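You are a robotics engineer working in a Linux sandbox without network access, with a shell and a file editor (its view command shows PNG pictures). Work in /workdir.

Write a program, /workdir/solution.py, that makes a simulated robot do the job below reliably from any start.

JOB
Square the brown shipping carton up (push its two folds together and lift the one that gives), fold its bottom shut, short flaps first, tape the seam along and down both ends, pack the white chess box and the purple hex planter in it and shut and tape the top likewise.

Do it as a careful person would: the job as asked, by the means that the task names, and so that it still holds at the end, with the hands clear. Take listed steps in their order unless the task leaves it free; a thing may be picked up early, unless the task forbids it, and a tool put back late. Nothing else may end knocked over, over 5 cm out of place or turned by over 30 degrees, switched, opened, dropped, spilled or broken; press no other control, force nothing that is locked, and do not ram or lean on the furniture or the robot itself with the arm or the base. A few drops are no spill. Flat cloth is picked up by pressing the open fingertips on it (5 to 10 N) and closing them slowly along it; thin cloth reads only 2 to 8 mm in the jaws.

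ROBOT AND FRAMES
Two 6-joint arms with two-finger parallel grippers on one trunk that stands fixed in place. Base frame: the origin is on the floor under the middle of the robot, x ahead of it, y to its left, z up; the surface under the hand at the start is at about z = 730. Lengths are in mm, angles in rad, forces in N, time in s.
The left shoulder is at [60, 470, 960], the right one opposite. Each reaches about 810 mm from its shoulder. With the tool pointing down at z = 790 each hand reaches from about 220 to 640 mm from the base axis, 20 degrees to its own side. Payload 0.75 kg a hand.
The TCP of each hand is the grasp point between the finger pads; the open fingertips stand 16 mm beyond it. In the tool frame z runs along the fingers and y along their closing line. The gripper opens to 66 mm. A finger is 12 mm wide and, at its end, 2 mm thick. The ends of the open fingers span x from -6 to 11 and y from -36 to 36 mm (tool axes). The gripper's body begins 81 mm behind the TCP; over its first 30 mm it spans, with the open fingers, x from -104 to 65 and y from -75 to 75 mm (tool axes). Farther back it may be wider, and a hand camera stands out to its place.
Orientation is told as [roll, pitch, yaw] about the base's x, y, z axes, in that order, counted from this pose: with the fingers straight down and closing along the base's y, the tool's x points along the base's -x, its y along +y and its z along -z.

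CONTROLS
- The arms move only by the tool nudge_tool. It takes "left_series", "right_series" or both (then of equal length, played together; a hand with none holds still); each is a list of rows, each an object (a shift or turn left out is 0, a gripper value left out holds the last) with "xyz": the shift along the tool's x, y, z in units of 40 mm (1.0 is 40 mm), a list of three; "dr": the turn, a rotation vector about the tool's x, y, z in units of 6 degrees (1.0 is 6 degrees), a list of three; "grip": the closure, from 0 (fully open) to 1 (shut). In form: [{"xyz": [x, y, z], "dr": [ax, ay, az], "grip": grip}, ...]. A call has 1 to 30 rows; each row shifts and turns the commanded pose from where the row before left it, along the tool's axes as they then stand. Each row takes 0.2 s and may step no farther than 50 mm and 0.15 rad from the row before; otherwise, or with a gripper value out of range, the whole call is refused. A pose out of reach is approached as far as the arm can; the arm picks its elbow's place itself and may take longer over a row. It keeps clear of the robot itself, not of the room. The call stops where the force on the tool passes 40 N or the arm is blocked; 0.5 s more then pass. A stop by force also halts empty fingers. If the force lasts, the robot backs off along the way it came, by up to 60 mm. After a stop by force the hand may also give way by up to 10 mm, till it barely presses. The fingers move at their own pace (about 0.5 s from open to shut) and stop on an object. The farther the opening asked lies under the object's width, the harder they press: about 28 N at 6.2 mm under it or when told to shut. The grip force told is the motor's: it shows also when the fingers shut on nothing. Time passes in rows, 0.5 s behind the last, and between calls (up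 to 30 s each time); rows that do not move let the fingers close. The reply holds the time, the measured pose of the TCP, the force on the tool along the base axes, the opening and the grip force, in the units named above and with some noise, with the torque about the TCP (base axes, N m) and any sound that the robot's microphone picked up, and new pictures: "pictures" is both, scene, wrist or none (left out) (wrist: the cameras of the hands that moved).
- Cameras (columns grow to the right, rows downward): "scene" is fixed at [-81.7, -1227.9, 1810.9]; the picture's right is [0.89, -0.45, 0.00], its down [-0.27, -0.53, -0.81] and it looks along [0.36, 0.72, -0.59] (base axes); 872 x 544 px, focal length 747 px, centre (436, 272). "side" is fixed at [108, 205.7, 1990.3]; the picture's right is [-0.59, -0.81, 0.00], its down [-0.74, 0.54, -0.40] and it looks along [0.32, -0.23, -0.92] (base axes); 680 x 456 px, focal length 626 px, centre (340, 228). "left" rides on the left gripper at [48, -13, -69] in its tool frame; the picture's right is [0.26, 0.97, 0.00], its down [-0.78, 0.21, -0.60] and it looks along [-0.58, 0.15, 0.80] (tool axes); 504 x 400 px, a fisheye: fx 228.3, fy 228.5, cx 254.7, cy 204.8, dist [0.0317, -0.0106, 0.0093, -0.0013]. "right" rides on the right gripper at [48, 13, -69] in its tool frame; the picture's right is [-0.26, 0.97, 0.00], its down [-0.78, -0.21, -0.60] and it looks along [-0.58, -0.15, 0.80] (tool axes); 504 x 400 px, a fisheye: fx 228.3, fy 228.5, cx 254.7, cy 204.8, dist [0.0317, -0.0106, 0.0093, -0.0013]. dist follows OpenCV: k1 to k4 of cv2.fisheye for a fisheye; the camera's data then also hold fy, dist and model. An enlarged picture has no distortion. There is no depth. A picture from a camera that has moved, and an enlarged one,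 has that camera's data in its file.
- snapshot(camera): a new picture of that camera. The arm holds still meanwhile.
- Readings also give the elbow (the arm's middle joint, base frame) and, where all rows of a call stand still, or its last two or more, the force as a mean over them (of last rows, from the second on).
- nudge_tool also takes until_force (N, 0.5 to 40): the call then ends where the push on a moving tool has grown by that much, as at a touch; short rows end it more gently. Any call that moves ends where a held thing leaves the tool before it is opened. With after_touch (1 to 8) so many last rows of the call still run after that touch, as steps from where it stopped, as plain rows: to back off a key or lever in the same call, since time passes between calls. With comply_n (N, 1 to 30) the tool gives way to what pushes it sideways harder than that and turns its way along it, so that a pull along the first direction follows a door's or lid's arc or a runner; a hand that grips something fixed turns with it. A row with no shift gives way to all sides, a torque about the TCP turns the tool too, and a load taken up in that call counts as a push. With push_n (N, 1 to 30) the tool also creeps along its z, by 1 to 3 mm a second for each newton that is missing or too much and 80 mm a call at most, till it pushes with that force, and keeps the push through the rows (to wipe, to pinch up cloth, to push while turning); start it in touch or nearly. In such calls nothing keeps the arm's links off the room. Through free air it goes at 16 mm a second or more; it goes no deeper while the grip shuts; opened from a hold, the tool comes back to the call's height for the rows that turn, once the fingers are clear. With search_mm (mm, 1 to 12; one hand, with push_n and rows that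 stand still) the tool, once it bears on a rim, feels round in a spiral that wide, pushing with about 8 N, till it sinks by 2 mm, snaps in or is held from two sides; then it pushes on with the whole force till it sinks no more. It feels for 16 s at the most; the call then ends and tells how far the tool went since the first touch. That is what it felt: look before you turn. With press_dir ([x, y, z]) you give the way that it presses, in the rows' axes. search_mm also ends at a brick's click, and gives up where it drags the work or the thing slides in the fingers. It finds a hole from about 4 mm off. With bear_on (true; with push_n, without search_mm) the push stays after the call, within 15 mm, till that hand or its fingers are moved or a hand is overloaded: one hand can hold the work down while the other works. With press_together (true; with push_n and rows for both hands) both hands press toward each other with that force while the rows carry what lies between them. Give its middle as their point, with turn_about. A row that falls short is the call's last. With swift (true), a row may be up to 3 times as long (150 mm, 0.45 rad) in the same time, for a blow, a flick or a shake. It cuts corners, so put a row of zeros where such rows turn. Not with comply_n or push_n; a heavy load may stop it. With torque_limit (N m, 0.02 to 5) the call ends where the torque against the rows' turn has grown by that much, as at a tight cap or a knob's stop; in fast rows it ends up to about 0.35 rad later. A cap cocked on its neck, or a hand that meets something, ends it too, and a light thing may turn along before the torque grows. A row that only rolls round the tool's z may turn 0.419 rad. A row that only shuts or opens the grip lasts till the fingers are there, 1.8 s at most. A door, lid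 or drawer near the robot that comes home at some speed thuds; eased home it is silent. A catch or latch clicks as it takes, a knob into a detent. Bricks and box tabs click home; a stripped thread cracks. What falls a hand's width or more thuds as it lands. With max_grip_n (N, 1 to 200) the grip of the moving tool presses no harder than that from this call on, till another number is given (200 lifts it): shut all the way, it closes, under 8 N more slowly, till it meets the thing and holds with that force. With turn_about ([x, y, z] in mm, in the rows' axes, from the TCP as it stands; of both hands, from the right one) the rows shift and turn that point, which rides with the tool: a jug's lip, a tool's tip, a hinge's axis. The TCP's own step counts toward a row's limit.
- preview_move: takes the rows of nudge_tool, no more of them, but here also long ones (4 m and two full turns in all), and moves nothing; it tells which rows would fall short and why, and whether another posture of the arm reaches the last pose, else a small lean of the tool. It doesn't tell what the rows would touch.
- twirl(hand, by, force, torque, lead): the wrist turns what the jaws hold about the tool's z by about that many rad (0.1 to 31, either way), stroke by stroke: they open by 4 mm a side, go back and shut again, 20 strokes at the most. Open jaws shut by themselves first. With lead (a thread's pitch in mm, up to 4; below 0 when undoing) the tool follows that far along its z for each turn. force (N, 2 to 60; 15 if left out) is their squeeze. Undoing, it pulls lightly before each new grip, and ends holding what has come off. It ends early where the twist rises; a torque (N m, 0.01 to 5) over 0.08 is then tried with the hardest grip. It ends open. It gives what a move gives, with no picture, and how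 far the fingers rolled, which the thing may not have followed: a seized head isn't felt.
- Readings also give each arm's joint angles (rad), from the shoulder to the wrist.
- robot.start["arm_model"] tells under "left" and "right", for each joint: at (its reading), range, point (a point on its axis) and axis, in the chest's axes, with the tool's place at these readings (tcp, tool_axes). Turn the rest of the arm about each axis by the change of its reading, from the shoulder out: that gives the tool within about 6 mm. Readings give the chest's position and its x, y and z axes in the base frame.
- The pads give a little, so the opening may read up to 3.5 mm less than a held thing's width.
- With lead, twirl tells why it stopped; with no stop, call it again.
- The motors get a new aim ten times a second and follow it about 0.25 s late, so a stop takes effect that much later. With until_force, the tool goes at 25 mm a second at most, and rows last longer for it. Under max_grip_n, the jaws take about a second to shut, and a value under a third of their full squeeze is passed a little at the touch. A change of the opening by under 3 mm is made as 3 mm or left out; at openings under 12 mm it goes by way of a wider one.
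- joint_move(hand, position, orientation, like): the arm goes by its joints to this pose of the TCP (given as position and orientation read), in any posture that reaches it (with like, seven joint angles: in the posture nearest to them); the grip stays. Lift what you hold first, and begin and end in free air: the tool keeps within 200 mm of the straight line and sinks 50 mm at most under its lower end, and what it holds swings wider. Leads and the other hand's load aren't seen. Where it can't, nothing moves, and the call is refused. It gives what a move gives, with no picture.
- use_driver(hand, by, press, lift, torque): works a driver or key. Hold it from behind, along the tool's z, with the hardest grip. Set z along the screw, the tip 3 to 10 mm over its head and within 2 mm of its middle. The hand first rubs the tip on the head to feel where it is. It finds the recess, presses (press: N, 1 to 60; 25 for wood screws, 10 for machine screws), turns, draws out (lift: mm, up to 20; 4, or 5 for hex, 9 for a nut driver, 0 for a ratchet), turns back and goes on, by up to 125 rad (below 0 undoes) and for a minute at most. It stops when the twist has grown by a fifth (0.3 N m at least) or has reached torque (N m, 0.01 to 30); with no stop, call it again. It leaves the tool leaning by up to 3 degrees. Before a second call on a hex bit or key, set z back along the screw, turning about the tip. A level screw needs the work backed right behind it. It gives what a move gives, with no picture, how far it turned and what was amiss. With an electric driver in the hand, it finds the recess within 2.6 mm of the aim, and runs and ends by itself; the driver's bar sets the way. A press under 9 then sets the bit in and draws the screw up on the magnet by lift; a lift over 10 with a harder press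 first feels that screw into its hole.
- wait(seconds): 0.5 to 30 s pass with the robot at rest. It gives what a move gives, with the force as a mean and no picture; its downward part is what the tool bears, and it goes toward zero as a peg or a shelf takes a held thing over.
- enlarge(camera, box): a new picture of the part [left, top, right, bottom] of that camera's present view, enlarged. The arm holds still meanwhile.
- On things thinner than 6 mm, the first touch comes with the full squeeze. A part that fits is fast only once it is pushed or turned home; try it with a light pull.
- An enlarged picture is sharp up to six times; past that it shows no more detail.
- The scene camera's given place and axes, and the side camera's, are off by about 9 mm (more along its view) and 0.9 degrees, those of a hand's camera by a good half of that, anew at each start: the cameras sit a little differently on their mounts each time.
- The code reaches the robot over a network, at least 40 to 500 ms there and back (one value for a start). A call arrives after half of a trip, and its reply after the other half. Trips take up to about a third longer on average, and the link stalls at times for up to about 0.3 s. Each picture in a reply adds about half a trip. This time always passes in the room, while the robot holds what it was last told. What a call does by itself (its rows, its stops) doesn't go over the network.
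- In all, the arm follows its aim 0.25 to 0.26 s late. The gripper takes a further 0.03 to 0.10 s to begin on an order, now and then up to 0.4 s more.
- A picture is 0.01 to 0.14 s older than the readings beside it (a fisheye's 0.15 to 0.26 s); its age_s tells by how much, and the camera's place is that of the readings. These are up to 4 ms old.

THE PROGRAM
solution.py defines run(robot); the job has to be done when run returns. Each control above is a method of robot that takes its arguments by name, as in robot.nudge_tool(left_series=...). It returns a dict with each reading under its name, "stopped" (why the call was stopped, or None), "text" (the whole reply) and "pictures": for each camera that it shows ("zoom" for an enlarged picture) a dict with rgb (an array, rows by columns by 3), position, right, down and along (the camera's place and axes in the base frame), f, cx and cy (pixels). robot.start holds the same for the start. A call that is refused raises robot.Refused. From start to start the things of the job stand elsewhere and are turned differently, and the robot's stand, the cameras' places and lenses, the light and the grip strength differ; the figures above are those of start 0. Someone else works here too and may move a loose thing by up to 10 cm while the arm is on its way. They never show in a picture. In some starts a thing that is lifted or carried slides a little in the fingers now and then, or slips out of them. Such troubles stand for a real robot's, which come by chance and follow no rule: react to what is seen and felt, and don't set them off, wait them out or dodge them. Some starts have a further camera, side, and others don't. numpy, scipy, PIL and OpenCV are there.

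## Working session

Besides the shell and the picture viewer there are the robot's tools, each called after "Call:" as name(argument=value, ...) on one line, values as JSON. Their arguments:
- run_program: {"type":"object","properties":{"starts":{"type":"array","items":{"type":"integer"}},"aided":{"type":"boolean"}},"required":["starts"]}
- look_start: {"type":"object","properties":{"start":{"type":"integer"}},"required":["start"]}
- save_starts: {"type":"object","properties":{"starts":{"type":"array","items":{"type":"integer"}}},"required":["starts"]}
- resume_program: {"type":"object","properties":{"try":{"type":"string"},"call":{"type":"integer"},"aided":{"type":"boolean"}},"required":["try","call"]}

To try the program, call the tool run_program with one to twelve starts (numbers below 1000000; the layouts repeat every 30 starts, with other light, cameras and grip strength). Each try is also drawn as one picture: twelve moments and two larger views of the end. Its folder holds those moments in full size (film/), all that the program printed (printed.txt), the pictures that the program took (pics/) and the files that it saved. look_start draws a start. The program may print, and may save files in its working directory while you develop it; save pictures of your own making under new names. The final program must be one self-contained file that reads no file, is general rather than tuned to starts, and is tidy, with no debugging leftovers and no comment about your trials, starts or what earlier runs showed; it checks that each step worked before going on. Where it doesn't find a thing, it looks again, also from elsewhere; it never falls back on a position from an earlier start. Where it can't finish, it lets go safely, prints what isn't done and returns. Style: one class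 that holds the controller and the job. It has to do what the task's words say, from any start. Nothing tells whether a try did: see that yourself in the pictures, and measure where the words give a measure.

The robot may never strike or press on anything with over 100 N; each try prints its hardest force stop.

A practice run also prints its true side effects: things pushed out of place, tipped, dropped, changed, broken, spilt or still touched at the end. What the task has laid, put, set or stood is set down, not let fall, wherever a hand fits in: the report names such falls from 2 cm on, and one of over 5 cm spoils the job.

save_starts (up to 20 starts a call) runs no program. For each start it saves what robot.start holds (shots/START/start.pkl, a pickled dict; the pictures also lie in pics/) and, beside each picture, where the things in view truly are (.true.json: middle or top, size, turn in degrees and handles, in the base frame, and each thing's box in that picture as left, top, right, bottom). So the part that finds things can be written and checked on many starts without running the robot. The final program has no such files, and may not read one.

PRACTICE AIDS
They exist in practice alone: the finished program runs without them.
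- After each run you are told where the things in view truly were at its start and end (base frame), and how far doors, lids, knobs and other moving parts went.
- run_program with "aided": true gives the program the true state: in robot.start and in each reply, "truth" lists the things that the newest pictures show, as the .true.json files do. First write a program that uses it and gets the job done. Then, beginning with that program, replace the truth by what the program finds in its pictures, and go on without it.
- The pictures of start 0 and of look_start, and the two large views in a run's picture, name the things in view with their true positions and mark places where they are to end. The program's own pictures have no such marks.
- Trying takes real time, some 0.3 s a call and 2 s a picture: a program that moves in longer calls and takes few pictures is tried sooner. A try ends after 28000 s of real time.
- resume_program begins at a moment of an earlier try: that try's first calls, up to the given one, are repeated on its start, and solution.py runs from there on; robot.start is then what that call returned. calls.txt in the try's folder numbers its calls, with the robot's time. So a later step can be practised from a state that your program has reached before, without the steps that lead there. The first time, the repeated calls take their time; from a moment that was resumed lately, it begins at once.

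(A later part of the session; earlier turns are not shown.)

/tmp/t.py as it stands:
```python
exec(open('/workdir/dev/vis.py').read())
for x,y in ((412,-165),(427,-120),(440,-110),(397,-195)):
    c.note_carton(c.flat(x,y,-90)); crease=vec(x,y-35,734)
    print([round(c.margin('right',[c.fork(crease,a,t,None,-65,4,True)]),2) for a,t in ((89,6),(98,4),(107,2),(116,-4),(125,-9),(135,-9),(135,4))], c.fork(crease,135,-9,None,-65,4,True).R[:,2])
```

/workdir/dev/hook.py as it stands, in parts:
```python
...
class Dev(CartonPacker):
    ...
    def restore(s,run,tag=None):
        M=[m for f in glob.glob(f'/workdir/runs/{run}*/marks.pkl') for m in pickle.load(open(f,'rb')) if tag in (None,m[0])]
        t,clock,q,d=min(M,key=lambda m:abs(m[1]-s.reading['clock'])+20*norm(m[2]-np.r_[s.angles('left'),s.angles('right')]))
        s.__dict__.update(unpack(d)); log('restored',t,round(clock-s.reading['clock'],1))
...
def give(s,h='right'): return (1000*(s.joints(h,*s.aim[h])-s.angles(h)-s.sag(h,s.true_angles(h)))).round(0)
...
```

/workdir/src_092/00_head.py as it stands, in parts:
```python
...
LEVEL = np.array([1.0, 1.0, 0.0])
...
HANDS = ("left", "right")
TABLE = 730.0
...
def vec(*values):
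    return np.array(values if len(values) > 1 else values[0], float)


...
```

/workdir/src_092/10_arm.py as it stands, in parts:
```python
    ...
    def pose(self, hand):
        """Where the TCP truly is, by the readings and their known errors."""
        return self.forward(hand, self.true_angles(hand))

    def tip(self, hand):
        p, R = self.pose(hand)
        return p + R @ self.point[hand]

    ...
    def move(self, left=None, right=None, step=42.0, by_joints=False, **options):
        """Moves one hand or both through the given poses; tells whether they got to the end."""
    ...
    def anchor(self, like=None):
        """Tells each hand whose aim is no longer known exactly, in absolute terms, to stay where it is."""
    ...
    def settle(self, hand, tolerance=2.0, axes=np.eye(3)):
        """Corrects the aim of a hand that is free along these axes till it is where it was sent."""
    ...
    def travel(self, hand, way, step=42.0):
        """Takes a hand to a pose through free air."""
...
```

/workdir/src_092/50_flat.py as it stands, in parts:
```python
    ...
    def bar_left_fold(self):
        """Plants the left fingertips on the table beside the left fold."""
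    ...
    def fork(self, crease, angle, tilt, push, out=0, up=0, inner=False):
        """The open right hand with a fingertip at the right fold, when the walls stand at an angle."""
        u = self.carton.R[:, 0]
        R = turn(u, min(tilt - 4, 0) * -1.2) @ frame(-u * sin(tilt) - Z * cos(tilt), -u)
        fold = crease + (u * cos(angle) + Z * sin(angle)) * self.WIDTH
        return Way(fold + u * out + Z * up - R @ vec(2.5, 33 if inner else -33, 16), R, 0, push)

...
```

```bash
cd /workdir; cat dev/hook.py; cat tools/sum; cat tools/s; ls runs/094_start20 runs/094_start20/pics | head -40; cat runs/094_start20/log.txt | cut -c1-220 | head -70; cat tests/t.py
```

```text
# ---- development only
import sys, os, json, pickle, time, copy, glob, traceback
sys.path.insert(0,'/workdir/dev')
import lib as L
from lib import I, log, A
np.set_printoptions(precision=2, suppress=True, linewidth=200)
def pack(o):
    if isinstance(o,tuple) and hasattr(o,'_fields'): return ('#'+type(o).__name__,[pack(x) for x in o])
    if isinstance(o,dict): return {k:pack(v) for k,v in o.items()}
    if isinstance(o,list): return [pack(x) for x in o]
    return copy.deepcopy(o)
def unpack(o):
    if isinstance(o,tuple) and len(o)==2 and isinstance(o[0],str) and o[0][0]=='#': return globals()[o[0][1:]](*map(unpack,o[1]))
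    if isinstance(o,dict): return {k:unpack(v) for k,v in o.items()}
    if isinstance(o,list): return [unpack(x) for x in o]
    return o
class Dev(CartonPacker):
    SKIP=('last','robot','reading','truth','fresh','n','states','t0','tag')
    def __init__(s,robot):
        s.truth={}; s.fresh={}; s.n=0; s.states=[]; s.t0=time.time(); s.absorb(robot.start); s.tag=''
        CartonPacker.__init__(s,robot)
    def restore(s,run,tag=None):
        M=[m for f in glob.glob(f'/workdir/runs/{run}*/marks.pkl') for m in pickle.load(open(f,'rb')) if tag in (None,m[0])]
        t,clock,q,d=min(M,key=lambda m:abs(m[1]-s.reading['clock'])+20*norm(m[2]-np.r_[s.angles('left'),s.angles('right')]))
        s.__dict__.update(unpack(d)); log('restored',t,round(clock-s.reading['clock'],1))
    def mark(s,tag):
        s.states.append((tag,s.reading['clock'],np.r_[s.angles('left'),s.angles('right')],pack({k:v for k,v in s.__dict__.items() if k not in s.SKIP})))
        pickle.dump(s.states,open('marks.pkl','wb')); log(f"[{s.n} t={s.reading['clock']:.1f}] ==== {tag} (real {time.time()-s.t0:.0f})")
    def absorb(s,r):
        if r.get('truth'):
            s.fresh={L.short(t['name']):t for t in r['truth']}; s.truth.update(s.fresh)
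    def call(s,name,**k):
        s.n+=1; r=CartonPacker.call(s,name,**k); s.absorb(r)
        for l in r.get('text','').split('\n'):
            if (l.startswith('heard') and 'rip' not in l) or 'out of reach' in l or 'fell short' in l: log('   ',l[:150],f"t={s.reading['clock']:.1f}")
        if r.get('stopped'): log(f"    STOP t={s.reading['clock']:.1f}",r['stopped'][:110])
        if r.get('pictures'):
            with open('shots.txt','a') as f: print(json.dumps({'n':s.n,'clock':s.reading['clock'],'cams':list(r['pictures']),'pose':{h:[s.reading[h+k] for k in ('_position','_orientation','_width')] for h in HANDS},'q':{h:s.angles(h) for h in HANDS},'errors':s.errors,'truth':r.get('truth')},default=lambda a:np.asarray(a).tolist()),file=f)
        return r
    def box(s): return L.true_box(s.fresh)[:4]
    def theta(s): return L.true_box(s.fresh)[4]
    folds=L.Ctl.angles
    def st(s,tag='',hands=HANDS):
        out=f"[{s.n} t={s.reading['clock']:.1f}] {tag}"
        for h in hands: out+=f" |{h[0]} p{I(s.pose(h)[0])} lag{I(s.lag(h))} w{s.width(h):.0f}"
        log(out)
    def bs(s,tag,hands=HANDS):
        c,u,v,w=s.box(); s.st(f"{tag} {s.folds()} c{I(c)} u{I(u*100)} v{I(v*100)}",hands)
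    FULL={'chess box':'white chess box','planter':'purple hex planter','tape gun':'blue tape gun'}
    off=np.zeros(3); first=0
    def locate(s,name,views,near=None,known=False):
        ok=CartonPacker.locate(s,name,views,near,known); t=s.truth.get(s.FULL[name]); out=f'  locate {name[:5]} {ok}'
        if ok and t:
            P=s.places[name]; p=vec(t['centre'])+(turn(Z,t['yaw'])@vec(35.5,8.5,0) if name=='tape gun' else 0)
            out+=f" at{I(P.p[:2])} err{I((P.p-p-s.off)[:2])} {wrap(heading(P.R[:,0])-t['yaw']+30*(name=='planter'),60 if name=='planter' else 180):.0f}"
        if name=='tape gun' and s.gun_fallen and t and s.last:
            f=s.last; ce=f.p+f.R@vec(-35.5,-8.5,29)-s.off; out=f"  locate fallen {ok} {f.share:.2f}/{f.count} at{I(f.p)} miss{I(vec(norm(ce-t['centre']),norm(ce+f.R@vec(-93.3,-18.4,0)-t['handles'][0]),np.degrees(np.arccos(f.R[2,2]))-t.get('tilt',0)))}"
        log(out); return ok
    def fit_carton(s,views,guess,*a,**k):
        f=CartonPacker.fit_carton(s,views,guess,*a,**k); K=f.carton; out=f"  carton {f.share:.2f}/{f.count} at{I(K.p)} az{heading(K.R[:,0]):.0f} w{K.angle:.0f} {I(K.flaps[0])}{I(K.flaps[1])}"
        if s.fresh:
            p,u,v,w=s.box(); out+=f" err{I(K.p-p-s.off)} {wrap(heading(K.R[:,0])-heading(u)):.1f} true {s.folds()}"+(f" tilt{np.degrees(np.arccos(np.abs(vec(u[2],v[2],w[2])).max())):.0f}" if np.abs(vec(u[2],v[2],w[2])).max()<.999 else '')
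        s.fits=getattr(s,'fits',0)+1; s.lastfit=out; return f
    def note_carton(s,K):
        CartonPacker.note_carton(s,K)
        if getattr(s,'fits',0): log(s.lastfit+(f' ({s.fits} fits)' if s.fits>1 else '')); s.fits=0
    def probe(s,tag,hand='right'):
        s.call('snapshot',camera='scene'); s.bs(tag)
    def take_stock(s):
        CartonPacker.take_stock(s); s.off=(s.carton.p-L.true_box(s.truth)[0])*LEVEL; log('offset',s.off)
START=int(__import__('re').findall(r'start(\d+)',os.getcwd()+' start0')[0])
def run(robot):
    s=Dev(robot)
    try: test(s)
    except Exception: log(''.join(l for l in traceback.format_exc().splitlines(1) if '~~' not in l and '^^' not in l)[-330:],getattr(s,'lastfit',''))
    log(f"[{s.n} t={s.reading['clock']:.1f}] end (real {time.time()-s.t0:.0f})")
from scipy.optimize import least_squares
def gun_true(s):
    g=s.truth['blue tape gun']; G0=s.pose('right')[1]@s.gun.R.T; d=A(g['handles'][0])-A(g['centre'])
    def f(w):
        G=spin(w)@G0
        return np.r_[G@A(-93.3,-18.4,0)-d,(np.degrees(np.arccos(G[2,2]))-g['tilt'])*1.5,w*3]
    G=spin(least_squares(f,np.zeros(3)).x)@G0
    return A(g['centre'])+s.off+G@(A(35.5,8.5,-29)+s.ROLLER),G
def roller(s,tag=''):
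    r,G=gun_true(s); p,u,v,w=L.true_box(s.truth)[:4]; _,e,n=s.rim(); e=unit(u*LEVEL)*np.sign(u@e); n=np.cross(e,Z); F=np.array([e,n,Z]); top=p+s.off+Z*54.3
    rips=s.rips()
    log(f"{tag} rol{I(F@(r-top))} err{I(F@(s.tip('right')-r))} lag{I(F@s.lag('right'))} tr{I(F@s.trim['right'])}{' F%.1f'%(e@s.felt('right')) if abs(e@(r-top))>112 else ''} g{np.degrees(np.arctan2(-G[:,0]@e,-G[2,0])):.0f} ax{G[2,2]*57:.0f} c{I(F[:2]@(top-s.rim()[0]))} {s.folds()[4:].split(' T')[0] if s.upper_end()==0 else s.folds()[s.folds().find('T'):]} t{np.degrees(np.arcsin(s.gun.R[0,2])):.0f} R{rips}{'' if 'blue tape gun' in s.fresh else '?'}")
Dev.roller=roller
def see_gun(s,free=True):
    CartonPacker.see_gun(s,free); f=s.last
    if not free and f.share>.55: return f
    r,G=gun_true(s); e=np.degrees(twist((s.pose('right')[1]@s.gun.R.T).T@G))
    log(f"  gun {f.share:.2f}/{f.count} p{I(s.gun.p)} tilt{np.degrees(np.arcsin(s.gun.R[0,2])):.0f} err{I((s.tip('right')-r)@G)} rot{I(e)} lag{I(s.lag('right'))}"); return f
Dev.see_gun=see_gun

def give(s,h='right'): return (1000*(s.joints(h,*s.aim[h])-s.angles(h)-s.sag(h,s.true_angles(h)))).round(0)
def zoom(s,cam,p,size):
    P=s.call('snapshot',camera=cam)['pictures'][cam]; d=np.array([P[k] for k in ('right','down','along')])@(vec(p)-P['position']); u=vec(P['cx'],P['cy'])+P['f']*d[:2]/d[2]; r=P['f']*size/d[2]
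    s.call('enlarge',camera=cam,box=[int(a) for a in (u[0]-r,u[1]-r*.75,u[0]+r,u[1]+r*.75)])
Dev.zoom=zoom

def item(s,name,tag=''):
    s.call('snapshot',camera='scene'); t=s.truth[s.FULL[name]]; p,u,v,w=L.true_box(s.truth)[:4]; _,e,n=s.rim(); e=unit(u*LEVEL)*np.sign(u@e); n=np.cross(e,Z); F=np.array([e,n,Z]); o=p*LEVEL+Z*730
    log(f"[{s.n} t={s.reading['clock']:.1f}] {tag} {name[:5]}{I(F@(A(t['centre'])-o))} yaw{wrap(t['yaw']-heading(e),180):.0f} tilt{t.get('tilt',0):.0f}{'' if s.FULL[name] in s.fresh else '?'} tcp{I(F@(s.pose('left')[0]-o-s.off))} lag{I(F@s.lag('left'))} w{s.width('left'):.0f} c{I(F[:2]@(p+s.off-s.carton.p))} {s.folds()}")
Dev.item=item
#!/usr/bin/env python3
"""one compact paragraph per start of a run"""
import sys,glob,re,os
for d in sorted(glob.glob(f'/workdir/runs/{sys.argv[1]}_start*'),key=lambda d:int(d.split('start')[-1])):
    if len(sys.argv)>2 and d.split('start')[-1] not in sys.argv[2:]: continue
    out=[]; R=None
    L=open(d+'/log.txt').read().split('\n') if os.path.exists(d+'/log.txt') else []
    for i,l in enumerate(L):
        m=re.search(r' R(\d+)\??$',l)
        if m and not l.startswith('touch'): R=(R[0]+1,m[1]) if R else (1,m[1]); continue
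        if R and (l.startswith('touch') or '====' in l or ' tape [' in l): out.append(f'R{R[1]}/{R[0]}'); R=None
        if m:=re.search(r'\[(\d+) t=(\d+).*==== (\w+)',l): out.append(f"<{m[3].replace('step','')}@{m[1]}>" if m[3].startswith('step') else f'{m[3][:2]}@{m[1]}')
        elif m:=re.search(r'lifted (-?[\d.]+)',l): out.append('L'+m[1])
        elif m:=re.search(r'\] held .*?([BT]\[[^\]]*\]) (T\[[^\]]*\])',l): out.append('held'+(m[1] if not any('held' in o and 'B' in o for o in out) or '<5' not in ' '.join(out) else m[2]))
        elif m:=re.search(r'\] folded (\d)',l): out.append('f'+m[1])
        elif m:=re.search(r'STOP t=(\d+).*?\): (.{22})',l): out.append(f'STOP{m[1]}({m[2]})')
        elif 'STOP' in l or 'SLIP' in l or 'reach' in l or 'fell short' in l: out.append(l.strip()[:70])
        elif 'heard' in l and 'snap' not in l: out.append(l.strip()[7:50])
        elif 'snap' in l: out.append('snap')
        elif 'locate' in l and 'False' in l: out.append('no-'+l.split()[1])
        elif ' tape [' in l: out.append('tape%.1f'%min(map(float,re.findall(r'-?\d+\.?\d*',l))))
        elif re.search(r'Error|Refused',l): out.append('!!'+l[:140])
        elif m:=re.search(r't=(\d+).*\] end',l): out.append('end'+m[1])
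    print(d.split('start')[-1]+':',' '.join(out))
    p=d+'/printed.txt'
    if os.path.exists(p): print('    ',open(p).read().strip()[-200:].replace('\n',' | '))
#!/bin/bash
# one start's log, without routine lines: s RUN START [from-regex] [n]
cd /workdir; tools/lg ${1}_start$2/ 2>&1 | awk -v m="${3:-.}" '$0~m{on=1} on' | sed 's/ u([-0-9,]*) v([-0-9,]*)//; s/ B\[[-0?]* [-0?]* [-0?]* [-0?]*\]//; s/ T\[[-0-2?]* [-0-2?]* [-0-2?]* [-0-2?]*\]//; s/([-0-2]*,[-0-2]*,[-0-2]*,[-0-2]*)//g; s/ ax-*[0-9]*//' | cut -c1-170 | head -${4:-1000}
runs/094_start20:
calls.txt
film
film.png
log.txt
pics
printed.txt
shots.txt
solution.py

runs/094_start20/pics:
223_scene.json
223_scene.png
227_scene.json
227_scene.png
228_right.json
228_right.png
229_scene.json
229_scene.png
230_zoom.json
230_zoom.png
restored step1 -149.2
(431,-291,832) [ 0.3   0.37  1.95  0.47  0.75 -0.08] [1.0, -0.4, -6.5] (422,39,742) [-0.8, 1.7, 4.4]
(431,-291,832) [ 0.3   0.37  1.95  0.47  0.75 -0.08] [1.6, -1.0, -5.4] (422,40,742) [-0.3, 0.5, 4.5]
(431,-290,834) [ 0.3   0.36  1.94  0.47  0.75 -0.08] [2.8, -0.1, -4.5] (422,39,742) [-0.8, 1.0, 3.7]
7.0 [ 0.08 -1.   -0.  ]
[7 t=298.3] end (real 8)
def test(c):
    c.restore('092_start20','step1')
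    for k in range(3):
        log(I(c.pose('right')[0]),c.angles('right').round(3),c.reading['right_force'],I(c.pose('left')[0]),c.reading['left_force']); c.call('wait',seconds=1)
    c.call('snapshot',camera='scene'); log(c.theta(),c.box()[1].round(2)); c.call('snapshot',camera='right')
    c.zoom('scene',c.pose('right')[0],120)
```

View /workdir/runs/094_start20/pics/230_zoom.png

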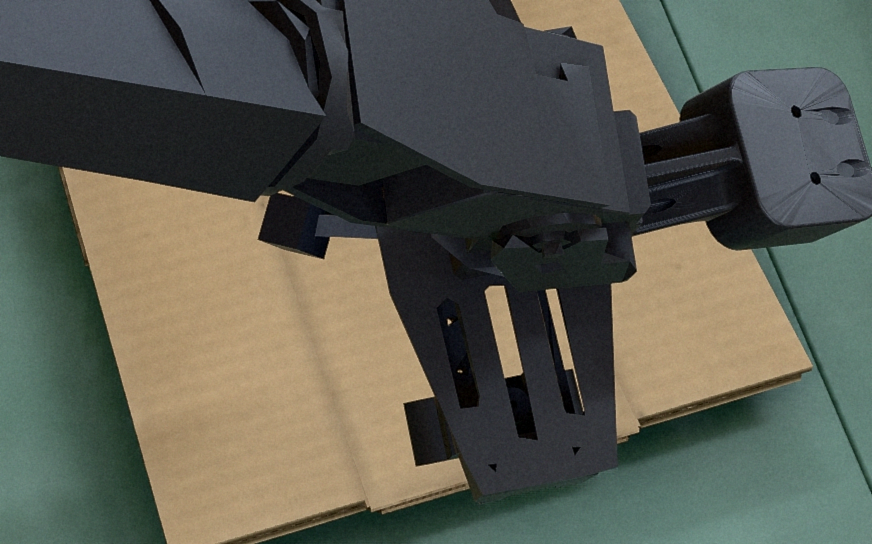

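```bash
cd /workdir; tools/s 092 20 'step1' 60 | cut -c1-170; echo; cat runs/093_start20/log.txt | cut -c1-170 | head -40; sed -n '/^def test/,$p' runs/093_start20/solution.py
```

```text
[83 144.1] ==== step1 (real 104)
[93 158.5] pushed -4.0 z8.4 w2 c(426,-154,736) |l p(409,30,743) lag(-2,-5,1) w0 |r p(433,-303,766) lag(-7,0,-5) w66
[95 162.6] lifted -0.7 w3 c(428,-147,771) |l p(413,33,742) lag(-7,-8,1) w0 |r p(435,-292,836) lag(-10,5,-5) w66
  carton 0.99/279 at(418,-155,736) az-88 w1  err(1,0,0) -0.4 true w2
[110 188.5] pushed -4.0 z6.3 w2 c(428,-153,737) |l p(414,31,743) lag(-8,-5,0) w0 |r p(427,-303,764) lag(-1,0,-3) w66
[116 194.9] pushed -2.8 z1.9 w2 c(431,-155,736) |l p(412,30,743) lag(-6,-4,1) w0 |r p(434,-302,760) lag(-8,-2,3) w66
[122 201.2] pushed -0.8 z11.4 w2 c(432,-155,736) |l p(412,29,742) lag(-5,-3,1) w0 |r p(433,-304,769) lag(-7,0,-5) w66
[127 206.7] pushed -2.6 z6.9 w2 c(431,-155,736) |l p(412,28,742) lag(-5,-3,1) w0 |r p(433,-305,765) lag(-7,-1,-2) w66
[129 210.8] lifted -0.4 w2 c(432,-149,772) |l p(413,30,743) lag(-6,-5,1) w0 |r p(434,-294,836) lag(-9,5,-3) w66
  carton 0.93/261 at(421,-158,735) az-86 w1  err(1,0,-1) 0.2 true w2
[144 234.7] pushed -1.7 z7.2 w2 c(428,-157,737) |l p(409,27,742) lag(-3,-1,1) w0 |r p(431,-306,765) lag(3,0,-1) w66
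[150 241.1] pushed -0.2 z8.6 w2 c(430,-156,736) |l p(410,28,742) lag(-4,-2,1) w0 |r p(445,-304,767) lag(-11,-1,-1) w66
[152 245.2] lifted 5.1 w31 c(428,-144,771) |l p(412,29,743) lag(-5,-4,0) w0 |r p(442,-289,837) lag(-10,0,-2) w66
  carton 0.86/281 at(422,-157,744) az-86 w8  err(3,-1,-1) -0.0 true w10
[167 269.8] pushed -0.2 z30.7 w11 c(431,-155,747) |l p(410,27,742) lag(-3,-2,1) w0 |r p(448,-302,789) lag(-13,-2,-8) w66
[173 276.0] pushed -2.2 z29.4 w11 c(430,-154,747) |l p(411,29,743) lag(-4,-3,1) w0 |r p(447,-301,788) lag(-12,-3,-9) w66
[179 283.1] pushed -4.2 z27.1 w9 c(443,-146,745) |l p(421,37,743) lag(-15,-12,0) w0 |r p(431,-296,785) lag(3,2,-8) w66
[185 289.6] pushed -5.8 z21.8 w9 c(442,-145,745) |l p(422,38,743) lag(-15,-13,0) w0 |r p(431,-295,780) lag(2,3,-4) w66
[187 293.1] lifted -5.5 w7 c(443,-144,742) |l p(422,39,742) lag(-15,-14,1) w0 |r p(431,-291,832) lag(2,12,-1) w66
  carton 0.97/298 at(436,-143,743) az-86 w6  err(1,0,0) -0.3 true w7
[202 317.1] pushed -4.3 z22.8 w7 c(443,-145,743) |l p(421,38,743) lag(-15,-13,1) w0 |r p(445,-294,780) lag(4,4,-8) w66
[208 323.5] pushed -6.3 z9.9 w9 c(441,-147,745) |l p(420,37,744) lag(-13,-11,-1) w0 |r p(445,-291,768) lag(3,0,3) w66
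[214 330.2] pushed -4.3 z21.6 w8 c(443,-144,744) |l p(421,39,743) lag(-15,-13,0) w0 |r p(447,-294,779) lag(2,5,-7) w66
[220 336.7] pushed -6.3 z15.2 w8 c(442,-146,744) |l p(420,37,744) lag(-14,-11,0) w0 |r p(448,-294,773) lag(1,3,-3) w66
  carton 0.99/303 at(432,-143,744) az-86 w8  err(1,0,0) -0.2 true w8
[234 358.8] pushed -4.4 z29.1 w8 c(435,-150,744) |l p(416,33,744) lag(-9,-8,-1) w0 |r p(435,-283,787) lag(8,-6,-11) w66
[240 365.4] pushed -6.4 z10.7 w8 c(440,-148,744) |l p(420,35,745) lag(-13,-10,-1) w0 |r p(439,-295,768) lag(4,1,5) w66
[246 371.8] pushed -4.4 z21.9 w8 c(444,-144,744) |l p(422,38,744) lag(-16,-13,-1) w0 |r p(441,-295,780) lag(2,4,-4) w66
[252 378.3] pushed -2.7 z24.3 w8 c(444,-144,744) |l p(423,39,743) lag(-16,-13,0) w0 |r p(440,-295,782) lag(3,3,-5) w66
[254 381.9] lifted -4.8 w7 c(443,-144,742) |l p(422,39,743) lag(-16,-13,0) w0 |r p(440,-291,834) lag(2,13,-2) w66
  carton 0.98/272 at(434,-143,744) az-86 w7  err(0,-1,1) -0.1 true w7
[269 408.0] pushed -2.7 z29.8 w7 c(433,-156,744) |l p(413,28,746) lag(-6,-2,-2) w0 |r p(436,-270,788) lag(10,-20,-13) w66
[275 415.0] pushed -4.7 z12.6 w8 c(444,-144,744) |l p(422,39,742) lag(-16,-13,1) w0 |r p(444,-292,771) lag(2,2,3) w66
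[281 421.2] pushed -2.7 z23.4 w8 c(443,-144,743) |l p(422,39,743) lag(-16,-13,1) w0 |r p(445,-294,781) lag(2,1,-6) w66
[287 427.6] pushed -4.4 z23.8 w7 c(445,-145,743) |l p(423,39,742) lag(-17,-13,1) w0 |r p(445,-295,782) lag(1,2,-8) w66
  carton 0.99/290 at(434,-142,743) az-86 w6  err(1,0,1) -0.3 true w7
[301 449.9] pushed -6.4 z20.4 w7 c(446,-142,743) |l p(425,41,743) lag(-19,-15,0) w0 |r p(440,-293,778) lag(5,3,-8) w66
[303 454.0] lifted -1.0 w8 c(447,-142,743) |l p(424,41,742) lag(-18,-16,2) w0 |r p(439,-284,839) lag(6,8,-10) w66
  carton 0.92/286 at(437,-141,745) az-85 w8  err(-1,0,2) -0.1 true w8
[318 477.1] pushed -6.4 z28.1 w8 c(443,-147,744) |l p(421,37,744) lag(-14,-11,-1) w0 |r p(449,-291,786) lag(3,3,-12) w66
[324 483.6] pushed -8.0 z10.4 w8 c(443,-145,743) |l p(421,38,743) lag(-14,-13,1) w0 |r p(445,-292,768) lag(6,2,4) w66
[330 489.8] pushed -6.0 z23.2 w8 c(442,-145,743) |l p(421,38,743) lag(-14,-13,1) w0 |r p(448,-294,781) lag(3,5,-7) w66
[332 493.3] lifted -10.0 w9 c(442,-144,745) |l p(421,39,742) lag(-15,-14,1) w0 |r p(448,-296,831) lag(2,18,-2) w66
  carton 0.96/286 at(435,-142,744) az-86 w8  err(2,-1,-1) -0.1 true w9
[347 517.1] pushed -6.0 z28.3 w9 c(444,-144,745) |l p(422,38,743) lag(-16,-13,0) w0 |r p(448,-294,786) lag(0,5,-12) w66
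[353 523.6] pushed -8.0 z12.3 w9 c(442,-147,745) |l p(420,37,743) lag(-13,-11,0) w0 |r p(442,-291,770) lag(6,1,3) w66
[359 530.2] pushed -6.0 z22.3 w9 c(443,-145,745) |l p(421,38,743) lag(-15,-12,0) w0 |r p(445,-295,780) lag(3,4,-6) w66
[361 533.7] lifted -7.8 w8 c(443,-145,744) |l p(422,38,742) lag(-15,-12,1) w0 |r p(446,-295,832) lag(1,16,-3) w66
  carton 0.99/279 at(435,-144,745) az-86 w8  err(0,-1,1) -0.1 true w8
[376 558.3] pushed -6.0 z29.9 w8 c(440,-149,745) |l p(419,34,745) lag(-12,-8,-2) w0 |r p(447,-285,788) lag(2,-5,-14) w66
[382 565.2] pushed -8.0 z9.4 w8 c(443,-147,744) |l p(420,37,743) lag(-14,-11,0) w0 |r p(443,-292,767) lag(6,2,5) w66
[388 571.7] pushed -6.0 z21.5 w8 c(443,-145,744) |l p(421,38,743) lag(-14,-12,0) w0 |r p(443,-296,779) lag(5,5,-5) w66
[394 578.1] pushed -4.5 z22.6 w8 c(443,-146,744) |l p(421,37,744) lag(-15,-11,0) w0 |r p(446,-296,780) lag(2,4,-5) w66
[396 581.6] lifted -7.4 w10 c(441,-145,746) |l p(421,38,743) lag(-15,-12,0) w0 |r p(444,-294,832) lag(3,15,0) w66
  carton 0.96/284 at(434,-144,746) az-86 w9  err(1,-1,0) -0.2 true w10
[411 606.7] pushed -3.6 z38.3 w10 c(436,-153,747) |l p(415,31,744) lag(-8,-5,-1) w0 |r p(443,-274,796) lag(2,-16,-17) w66
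[417 613.5] pushed -5.6 z15.8 w9 c(445,-144,746) |l p(422,39,742) lag(-16,-14,1) w0 |r p(443,-291,774) lag(2,0,4) w66
[423 619.8] pushed -3.6 z27.2 w9 c(442,-146,745) |l p(421,37,743) lag(-15,-12,0) w0 |r p(441,-295,785) lag(4,3,-5) w66
[425 623.0] lifted -3.1 w8 c(441,-144,744) |l p(420,39,743) lag(-14,-13,1) w0 |r p(441,-289,835) lag(4,10,-4) w66
  carton 0.95/279 at(433,-143,744) az-86 w8  err(1,-1,0) -0.0 true w8

restored step1 -149.2
  carton 0.92/319 at(436,-143,742) az-85 w6 (0,0,0,0)(0,0,0,0) err(1,-1,-1) -0.3 true w7 B[0 0 0 0] T[0 0 0 0]
--- standoff -5 10 e[166.86  10.33] th7.4 tilt0.0 lag(-1,0,0) trim(0,0,0) felt[ 0.7  1.1 -3.4] F(0,0,3) give[ 7.  8.  5. -1. -5. -6.] L(-1,-1,1)
pushed e[116.9   14.89] th16.0 tilt-0.1 lag(-1,-15,-6) trim(0,0,0) felt[ -0.6   9.6 -13.6] F(-4,-20,6) give[92.  9. -9. 39.  2. 10.] L(-5,-2,1)
0.25 e[108.89  33.05] th24.8 tilt-0.1 lag(0,-26,-10) trim(0,0,0) felt[-2.   5.5 -8.6] F(10,-7,-3) give[62. -9.  3. 10.  9. 15.] L(-5,-1,1)
0.5 e[101.71  47.89] th31.6 tilt0.0 lag(4,-29,-9) trim(0,0,0) felt[-1.   5.2 -9.3] F(0,-9,-4) give[54. -9. -7.  6.  2.  7.] L(-4,-2,1)
0.75 e[95.61 60.36] th35.4 tilt0.8 lag(7,-29,-7) trim(0,0,0) felt[-0.6  3.3 -6.4] F(1,-5,-5) give[ 35. -12.  -7.   0.   0.   5.] L(-4,-2,1)
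1 e[92.24 71.95] th27.6 tilt7.0 lag(7,-24,-5) trim(0,0,0) felt[-0.4  1.7 -4.6] F(0,-3,-6) give[ 20. -14.  -9.  -8.   0.  11.] L(-5,0,0)
  carton 0.93/314 at(435,-133,748) az-86 w11 (0,0,0,0)(0,0,0,0) err(2,0,0) 0.0 true w12 B[0 0 0 0] T[0 0 0 0]
--- standoff -5 5 e[164.3  22.3] th11.7 tilt-0.1 lag(0,-1,-1) trim(6,1,5) felt[-0.6  0.2 -1. ] F(-7,-3,2) give[ 4.  9. -8. -5.  3.  6.] L(-4,0,1)
pushed e[132.2   28.27] th12.3 tilt0.0 lag(-12,-1,-8) trim(6,1,5) felt[ 0.3  7.  -9.1] F(-7,-16,5) give[65.  7. -1. 43. -2.  0.] L(-4,-1,1)
0.25 e[129.42  41.14] th17.9 tilt-0.0 lag(-10,-6,-8) trim(6,1,5) felt[-0.1  4.8 -7.6] F(3,-7,-4) give[ 47. -15.   2.  20.  -2.   4.] L(-4,-2,1)
0.5 e[125.16  52.77] th22.9 tilt-0.1 lag(-9,-6,-8) trim(6,1,5) felt[-1.   4.7 -8.6] F(1,-10,-3) give[ 51. -14.  -4.  11.   4.  10.] L(-4,-2,1)
0.75 e[119.7   64.44] th28.4 tilt-0.2 lag(-8,-7,-7) trim(6,1,5) felt[-0.3  4.  -7.3] F(1,-9,-4) give[ 41. -16.  -1.  11.  -1.   6.] L(-5,-2,1)
1 e[114.75  74.93] th32.9 tilt0.1 lag(-6,-5,-6) trim(6,1,5) felt[-0.1  2.9 -5.6] F(0,-5,-5) give[ 29. -14.  -6.   6.  -2.   9.] L(-5,-2,1)
  carton 0.98/295 at(432,-130,748) az-87 w12 (0,0,0,0)(0,0,0,0) err(1,0,0) -0.3 true w12 B[0 0 0 0] T[0 0 0 0]
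--- standoff -10 5 e[165.19  18.52] th11.9 tilt0.0 lag(0,-1,0) trim(6,2,5) felt[ 0.2  0.6 -1.2] F(-8,-2,3) give[ 4.  7. -4.  2. -1. -0.] L(-5,-2,1)
pushed e[118.73  23.79] th19.3 tilt-0.1 lag(-5,-11,-7) trim(6,2,5) felt[-0.5  4.2 -6. ] F(-6,-9,3) give[ 41.   8. -11.  20.   2.   4.] L(-5,-1,1)
0.25 e[114.62  35.01] th22.0 tilt0.9 lag(-2,-19,-6) trim(6,2,5) felt[-0.8  1.1 -1.7] F(9,0,-6) give[ 15. -17.   6.   3.   4.   4.] L(-5,-1,0)
0.5 e[108.17  47.94] th22.3 tilt3.8 lag(-2,-21,-7) trim(6,2,5) felt[-1.2  0.9 -2.2] F(2,-2,-5) give[ 16. -14.  -7.  -4.   6.  14.] L(-5,-1,0)
0.75 e[106.61  58.2 ] th22.3 tilt5.8 lag(-1,-18,-6) trim(6,2,5) felt[ 0.   1.1 -1.4] F(1,-3,-6) give[ 11. -17.  -4.   6.  -1.   2.] L(-4,-1,2)
1 e[104.54  66.94] th21.7 tilt7.5 lag(-2,-14,-4) trim(6,2,5) felt[ 0.   1.  -3.9] F(0,-2,-6) give[ 12. -21.  -6. -11.  -2.  15.] L(-4,-1,2)
  carton 0.81/259 at(433,-132,749) az-88 w12 (0,0,0,0)(0,0,0,0) err(2,0,1) -0.5 true w12 B[0 0 0 0] T[0 0 0 0]
--- standoff -10 8 e[164.38  18.9 ] th11.9 tilt-0.1 lag(0,-1,-1) trim(6,1,5) felt[ 0.3  0.6 -2.4] F(-8,-2,2) give[ 5.  5. -3. -3. -3.  9.] L(-4,-1,1)
pushed e[115.72  26.65] th21.0 tilt-0.0 lag(-7,-15,-10) trim(6,1,5) felt[  0.6   7.7 -10.8] F(-5,-15,5) give[68.  6. -3. 37. -4.  2.] L(-4,0,2)
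0.25 e[108.94  40.4 ] th27.4 tilt-0.1 lag(-4,-25,-12) trim(6,1,5) felt[-0.3  4.1 -6.7] F(9,-4,-3) give[ 39. -13.   8.  11.  -0.   7.] L(-3,0,2)
0.5 e[103.65  49.56] th32.0 tilt0.0 lag(-2,-26,-9) trim(6,1,5) felt[-0.6  3.6 -6.3] F(0,-7,-4) give[ 37. -19.  -2.   6.   1.   6.] L(-3,0,2)
0.75 e[99.15 60.83] th32.5 tilt2.0 lag(0,-25,-9) trim(6,1,5) felt[-0.6  2.1 -4.4] F(0,-4,-6) give[ 24. -15.  -7.  -1.   2.  11.] L(-3,0,2)
1 e[97.37 69.73] th24.6 tilt7.4 lag(0,-21,-7) trim(6,1,5) felt[ 0.5  1.6 -4.2] F(0,-3,-6) give[ 14. -20.  -2.  -5.  -5.  11.] L(-3,0,2)
  carton 0.86/279 at(432,-135,748) az-87 w11 (0,0,0,0)(0,0,0,0) err(2,0,-1) -0.0 true w12 B[0 0 0 0] T[0 0 0 0]
[104 t=421.3] end (real 123)
def test(c):
    c.restore('092_start20','step1'); c.adrift=set(HANDS); c.anchor()
    c.move(left=c.shifted('left',Z*40)); c.carton=c.carton._replace(angle=8.); c.see_tube(); c.bar_left_fold()
    planted=c.goal['left']; u=c.carton.R[:,0]
    def crease():
        middle=c.carton.p*LEVEL+Z*(TABLE+c.PLY); return middle+u*((c.tip('left')-middle)@u+c.LENGTH+3)
    def edge():
        p,R=c.pose('right'); return p+R@vec(2.5,-33,16)
    def bracing(force): return planted._replace(push=planted.push+u*force*.6)
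    def pr(tag):
        c.call('snapshot',camera='scene'); p,uu,v,w=c.box()
        log(tag,f"e{(edge()-crease())@np.array([u,Z]).T} th{c.theta():.1f} tilt{np.degrees(np.arcsin(uu[2])):.1f} lag{I(c.lag('right'))} trim{I(c.trim['right'])} felt{c.felt('right').round(1)} F{I(vec(c.reading['right_force']))} give{give(c)} L{I(c.lag('left'))}")
    for up,force in ((-5,10),(-5,5),(-10,5),(-10,8)):
        u,start=c.carton.R[:,0],c.carton.angle
        c.travel('right',c.fork(crease(),start,22,None,32,30))
        c.move(left=planted,right=c.fork(crease(),start,22,None,28,up),step=10); c.settle('right',.8); pr(f'--- standoff {up} {force}')
        c.move(left=[planted,bracing(force)],step=6,right=[c.fork(crease(),start,22,push,out,up) for push,out in ((None,4),(-u*force,-6))]); pr('pushed')
        K=crease()
        for share in (.25,.5,.75,1):
            c.move(right=c.fork(K,start+(32-start)*share,22,-u*force*(1-share**2/2),0,up),left=bracing(force/2),step=5); pr(f'{share}')
        c.move(right=[c.fork(crease(),angle,22,None,out) for angle,out in ((16,7),(4,4))],step=12)
        c.move(left=planted,right=[c.fork(crease(),start,22,None,28,above) for above in (2,30)],step=12)
        c.see_tube()
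```

```bash
cd /workdir; sed -n '165,190p' runs/092_start20/calls.txt | cut -c1-230; ls runs/092_start20; grep -n "" runs/092_start20/log.txt | sed -n '/pushed -0.2 z30/,+6p' | cut -c1-250
```

```text
165 266.9 s nudge_tool
166 267.8 s nudge_tool
167 269.8 s nudge_tool
168 269.9 s snapshot
169 271.5 s nudge_tool
170 272.3 s nudge_tool
171 273.1 s nudge_tool
172 274.0 s nudge_tool
173 276.0 s nudge_tool
174 276.1 s snapshot
175 278.2 s nudge_tool
176 279.0 s nudge_tool
177 279.8 s nudge_tool
178 280.7 s nudge_tool
179 283.1 s nudge_tool
180 283.2 s snapshot
181 284.9 s nudge_tool
182 285.7 s nudge_tool
183 286.6 s nudge_tool
184 287.4 s nudge_tool
185 289.6 s nudge_tool
186 289.8 s snapshot
187 293.1 s nudge_tool
188 293.3 s snapshot
189 295.4 s nudge_tool
190 297.2 s nudge_tool
calls.txt
film
film.png
log.txt
marks.pkl
pics
printed.txt
shots.txt
solution.py
26:[168 t=269.8] pushed -0.2 z30.7 w11 B[0 0 0 0] T[0 0 0 0] c(431,-155,747) u(8,-100,0) v(100,8,0) |l p(410,27,742) lag(-3,-2,1) w0 |r p(448,-302,789) lag(-13,-2,-8) w66
27:[174 t=276.0] pushed -2.2 z29.4 w11 B[0 0 0 0] T[0 0 0 0] c(430,-154,747) u(7,-100,0) v(100,7,0) |l p(411,29,743) lag(-4,-3,1) w0 |r p(447,-301,788) lag(-12,-3,-9) w66
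28:[180 t=283.1] pushed -4.2 z27.1 w9 B[0 0 0 0] T[0 0 0 0] c(443,-146,745) u(8,-100,-1) v(100,8,0) |l p(421,37,743) lag(-15,-12,0) w0 |r p(431,-296,785) lag(3,2,-8) w66
29:[186 t=289.6] pushed -5.8 z21.8 w9 B[0 0 0 0] T[0 0 0 0] c(442,-145,745) u(8,-100,-1) v(100,8,0) |l p(422,38,743) lag(-15,-13,0) w0 |r p(431,-295,780) lag(2,3,-4) w66
30:[188 t=293.1] lifted -5.5 w7 B[0 0 0 0] T[0 0 0 0] c(443,-144,742) u(8,-100,0) v(100,8,0) |l p(422,39,742) lag(-15,-14,1) w0 |r p(431,-291,832) lag(2,12,-1) w66
31:  carton 0.97/298 at(436,-143,743) az-86 w6 (0,0,0,0)(0,0,0,0) err(1,0,0) -0.3 true w7 B[0 0 0 0] T[0 0 0 0]
32:[203 t=317.1] pushed -4.3 z22.8 w7 B[0 0 0 0] T[0 0 0 0] c(443,-145,743) u(9,-100,0) v(100,9,0) |l p(421,38,743) lag(-15,-13,1) w0 |r p(445,-294,780) lag(4,4,-8) w66
```

```bash
cd /workdir; cat > tests/t.py <<'EOF'
def test(c):
    c.restore('092_start20','step1'); c.adrift=set(HANDS); c.anchor()
    c.bar_left_fold(); planted=c.goal['left']; u=c.carton.R[:,0]
    def crease():
        middle=c.carton.p*LEVEL+Z*(TABLE+c.PLY); return middle+u*((c.tip('left')-middle)@u+c.LENGTH+3)
    old=c.call
    seen=set()
    def call(name,**k):
        r=old(name,**k)
        for l in r['text'].split('\n'):
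            key=l[:12]
            if key not in seen: seen.add(key); log('   text:',l[:160])
        return r
    c.call=call
    for force in (9,11,11,12,13,14):
        c.travel('right',c.fork(crease(),2,22,None,32,30))
        c.move(left=planted,right=c.fork(crease(),2,22,None,28,-5),step=10); c.settle('right',.8)
        log('standoff',give(c),give(c,'left'),I(c.trim['right']))
        c.move(left=[planted,planted._replace(push=planted.push+u*force*.6)],step=6,right=[c.fork(crease(),2,22,push,out,-5) for push,out in ((None,4),(-u*force,-6))])
        log(force,'pushed',give(c),give(c,'left'),I(c.aim['right'][0]-c.pose('right')[0]),I(vec(c.reading['right_force'])),I(vec(c.reading['left_force'])))
        c.call('wait',seconds=1)
        log(force,'waited',give(c),give(c,'left'),I(vec(c.reading['right_force'])),I(vec(c.reading['left_force'])))
        c.move(left=planted,right=[c.fork(crease(),2,22,None,28,above) for above in (2,30)],step=12)
        log('back',give(c),give(c,'left'))
EOF
tools/build tests/t.py
```

```text
2086 solution.py
```

Call:
resume_program(try="092_start20", call=83, aided=true)

```text
start 20: the program ran to its end; ended at 224 s after 59 calls; force stops 0; side effects: order carton is still touched; picture: runs/095_start20/film.png
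truly, at the start (base frame, mm): brown shipping carton middle [411.0, -107.0, 732.0], turned -83.0 degrees; white chess box middle [499.0, 151.0, 749.0], turned -10.0 degrees; brown shipping carton inside top [366.0, -112.0, 803.0], turned -83.0 degrees; purple hex planter middle [266.0, 120.0, 751.0], turned 178.0 degrees; brown shipping carton back bottom flap middle [342.0, -256.0, 741.0], turned to 0.0 degrees (shut 90.0, open 0.0); brown shipping carton back wall middle [428.0, -246.0, 741.0], turned to 178.0 degrees (shut 90.0, open 0.0); brown shipping carton right bottom flap middle [350.0, -291.0, 734.0], turned to -0.0 degrees (shut 90.0, open 0.0); brown shipping carton front bottom flap middle [325.0, -117.0, 732.0], turned to 0.0 degrees (shut 90.0, open 0.0); brown shipping carton right wall middle [432.0, -281.0, 734.0], turned to 2.0 degrees (shut 90.0, open 0.0); brown shipping carton left bottom flap middle [325.0, -82.0, 738.0], turned to 0.0 degrees (shut 90.0, open 0.0); brown shipping carton left wall middle [406.0, -72.0, 738.0], turned to 2.0 degrees (shut 90.0, open 0.0); brown shipping carton back top flap middle [514.0, -235.0, 741.0], turned to 0.0 degrees (shut 90.0, open 0.0); brown shipping carton right top flap middle [514.0, -270.0, 734.0], turned to -0.0 degrees (shut 90.0, open 0.0); brown shipping carton front top flap middle [496.0, -96.0, 732.0], turned to 0.0 degrees (shut 90.0, open 0.0); brown shipping carton left top flap middle [488.0, -62.0, 738.0], turned to 0.0 degrees (shut 90.0, open 0.0)
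truly, at the end (base frame, mm): brown shipping carton middle [421.0, -83.0, 732.0], turned -86.0 degrees; white chess box middle [514.0, 194.0, 749.0], turned -89.0 degrees; brown shipping carton inside top [376.0, -86.0, 804.0], turned -86.0 degrees; purple hex planter middle [297.0, 193.0, 751.0], turned 176.0 degrees; brown shipping carton left wall middle [418.0, -48.0, 738.0], turned to 2.0 degrees (shut 90.0, open 0.0); brown shipping carton right wall middle [434.0, -258.0, 734.0], turned to 2.0 degrees (shut 90.0, open 0.0); brown shipping carton left top flap middle [500.0, -42.0, 739.0], turned to 0.0 degrees (shut 90.0, open 0.0); brown shipping carton left bottom flap middle [336.0, -54.0, 738.0], turned to 0.0 degrees (shut 90.0, open 0.0); brown shipping carton back wall middle [432.0, -222.0, 741.0], turned to 178.0 degrees (shut 90.0, open 0.0); brown shipping carton right bottom flap middle [352.0, -264.0, 734.0], turned to 0.2 degrees (shut 90.0, open 0.0); brown shipping carton right top flap middle [516.0, -251.0, 735.0], turned to 0.3 degrees (shut 90.0, open 0.0); brown shipping carton front top flap middle [507.0, -76.0, 733.0], turned to 0.4 degrees (shut 90.0, open 0.0); brown shipping carton back bottom flap middle [345.0, -229.0, 740.0], turned to 0.0 degrees (shut 90.0, open 0.0); brown shipping carton front bottom flap middle [335.0, -90.0, 732.0], turned to 0.3 degrees (shut 90.0, open 0.0); brown shipping carton back top flap middle [518.0, -216.0, 741.0], turned to 0.0 degrees (shut 90.0, open 0.0); blue tape gun middle [675.0, -470.0, 759.0], turned -9.0 degrees
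truly, parts that move: brown shipping carton back bottom flap turns from 90 (shut) to 0 (open) degrees: 0 at the start, 0 to 0 on the way, 0 at the end; brown shipping carton back wall turns from 90 (shut) to 0 (open) degrees: 178 at the start, 178 to 178 on the way, 178 at the end; brown shipping carton right bottom flap turns from 90 (shut) to 0 (open) degrees: -0 at the start, -0 to 0.2 on the way, 0.2 at the end; brown shipping carton front bottom flap turns from 90 (shut) to 0 (open) degrees: 0 at the start, 0 to 0.3 on the way, 0.3 at the end; brown shipping carton right wall turns from 90 (shut) to 0 (open) degrees: 2 at the start, 2 to 2 on the way, 2 at the end; brown shipping carton left bottom flap turns from 90 (shut) to 0 (open) degrees: 0 at the start, 0 to 0 on the way, 0 at the end; brown shipping carton left wall turns from 90 (shut) to 0 (open) degrees: 2 at the start, 2 to 2 on the way, 2 at the end; brown shipping carton back top flap turns from 90 (shut) to 0 (open) degrees: 0 at the start, 0 to 0 on the way, 0 at the end
```

```bash
cd /workdir; cat runs/095_start20/log.txt | cut -c1-200
```

```text
restored step1 0.0
   text: clock: 154.1
   text: left_position: [418.6, 30.0, 747.4]
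   text: left_orientation: [-0.705, -0.002, 0.094]
   text: left_force: [-7.3, 8.9, 14.8]
   text: left_torque: [0.01, 0.08, 0.11]
   text: left_width: 0.0
   text: left_grip_force: 25.6
   text: left_joint angles: [0.731, 0.827, 0.0, 1.564, 1.203, 0.49, -0.201]
   text: left_elbow: [253.9, 294.9, 1119.0]
   text: right_position: [430.8, -340.9, 790.1]
   text: right_orientation: [0.328, -0.031, 0.112]
   text: right_force: [0.1, 0.8, 3.0]
   text: right_torque: [-0.04, 0.04, 0.12]
   text: right_width: 65.9
   text: right_grip_force: 0.0
   text: right_joint angles: [0.171, 0.44, 0.0, 1.99, 0.503, 0.726, -0.326]
   text: right_elbow: [239.1, -439.0, 1206.0]
   text: right joints allow a turn about the tool's z of: [3.316, -2.618]
   text: chest position: [-0.3, 0.0, 959.9]
   text: chest axes: [[1.0, 0.0, 0.0002], [0.0, 1.0, -0.0001], [-0.0002, 0.0001, 1.0]]
   text: clock: 155.5
   text: left joints allow a turn about the tool's z of: [2.793, -3.142]
   text: clock: 156.3
   text: clock: 157.2
   text: clock: 158.0
standoff [-1.  6. -7. -7.  5.  2.] [  7.  25.   3.   1. -13.  -8.] (4,-2,3)
   text: clock: 160.3
9 pushed [ 93.   7. -11.  56.   9.   9.] [56. 20. -4. 18.  1. -5.] (-7,44,4) (-3,-21,4) (-2,16,12)
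   text: clock: 161.9
   text: left_mean force: [-1.52, 15.76, 12.4]
   text: right_mean force: [-1.82, -21.11, 4.22]
9 waited [ 93.   7. -11.  50.  12.   9.] [56. 20. -4. 18.  1. -5.] (-2,-21,4) (-1,15,13)
   text: clock: 163.8
back [ -4. -17.  -7.  -4.  -2.   3.] [ 14.  23.   3. -27.  -1.   7.]
   text: clock: 164.6
   text: clock: 166.0
   text: clock: 166.9
   text: clock: 167.7
   text: clock: 168.5
standoff [-2.  5. -6. -7.  4. 10.] [ 14.  23.   5. -27.  -1.   7.] (4,-1,3)
   text: clock: 170.6
11 pushed [114.   3. -11.  61.  17.  22.] [69. 17. -4. 16. -4.  8.] (-13,53,6) (-1,-24,5) (0,19,13)
   text: clock: 172.2
11 waited [114.   2.  -9.  57.  19.  22.] [69. 17. -6. 16. -4.  8.] (-2,-25,4) (0,18,12)
   text: clock: 174.1
back [ -4. -12.  -2.  -6.  -0.  11.] [ 12.  21.   8. -13.  -4.  -5.]
   text: clock: 174.9
   text: clock: 176.3
   text: clock: 177.2
   text: clock: 178.0
   text: clock: 178.9
standoff [ 3.  1. -1. -3. -2.  2.] [ 12.  23.   8. -11.  -3.  -5.] (3,0,3)
   text: clock: 180.9
11 pushed [115.   6. -12.  67.  16.  13.] [67. 17. -2. 23. -2.  4.] (-13,54,5) (0,-25,3) (-3,20,13)
   text: clock: 182.6
11 waited [117.   6. -12.  62.  16.  13.] [67. 17. -2. 23. -2.  2.] (-1,-26,4) (-3,20,14)
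   text: clock: 184.4
back [ -5. -18.  -1.   1.  -3.  -1.] [ 12.  21.   7. -20.  -1.   2.]
   text: clock: 185.2
   text: clock: 186.7
   text: clock: 187.5
   text: clock: 188.3
   text: clock: 189.2
standoff [ 1. -2.  9.  0. -0. -7.] [ 12.  23.   8. -16.  -1.   2.] (1,0,2)
   text: clock: 191.2
12 pushed [125.   1. -13.  69.  12.  17.] [72. 17. -1. 32. -3. -2.] (-13,57,7) (-5,-28,5) (-1,22,14)
   text: clock: 192.9
12 waited [127.   1. -13.  66.  12.  17.] [72. 17. -2. 27. -3.  2.] (-4,-28,5) (0,19,14)
   text: clock: 194.7
back [  0. -14.  -4.  -7.  -2.   9.] [ 12.  21.  10.  -9.  -3. -12.]
   text: clock: 195.6
   text: clock: 197.0
   text: clock: 197.8
   text: clock: 198.7
   text: clock: 199.5
standoff [ 2.  0. -5. -7. -2.  9.] [ 10.  21.  10.  -6.  -3. -12.] (4,-1,4)
    STOP t=202.3 stopped in row 8 (right hand): the arm was blocked; the commanded pose is now the measured one
   text: clock: 202.3
   text: stops so far: 1
   text: stopped in row 8 (right hand): the arm was blocked; the commanded pose is now the measured one
   text: clock: 203.9
   text: clock: 204.7
   text: clock: 205.6
13 pushed [ 0. -0. -0. -0.  0.  0.] [-0. -0. -0.  5.  0. -3.] (7,2,2) (-2,0,0) (-5,4,0)
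   text: clock: 207.2
13 waited [ 0.  0.  1. -0.  0.  0.] [-0. -0. -0.  5.  0. -5.] (-3,0,1) (-3,4,-1)
   text: clock: 209.0
back [ -7. -17.  -5.  -5.   5.   8.] [ 14.   5.  20. -18.  -4.   2.]
   text: clock: 209.9
   text: clock: 211.3
   text: clock: 212.2
   text: clock: 213.0
   text: clock: 213.8
standoff [ 1.  1.  2. -3. -3.  0.] [ 14.   7.  19. -14.  -4.   2.] (3,-1,3)
    STOP t=216.7 stopped in row 9 (right hand): the arm was blocked; the commanded pose is now the measured one
   text: clock: 216.7
   text: clock: 218.4
   text: clock: 219.2
   text: clock: 220.1
14 pushed [ 0. -0. -0. -0.  0.  0.] [-0.  0.  0.  0. -0.  0.] (7,2,2) (-3,-1,1) (-1,1,-1)
   text: clock: 221.7
14 waited [ 0. -0. -0. -0.  0.  0.] [-0.  0.  0.  0. -0.  0.] (-3,-1,0) (0,0,-1)
   text: clock: 223.5
back [ -5. -16.  -2.  -8.   4.  10.] [ 15.  27.   1. -11.  -7.  -8.]
[59 t=223.5] end (real 82)
```

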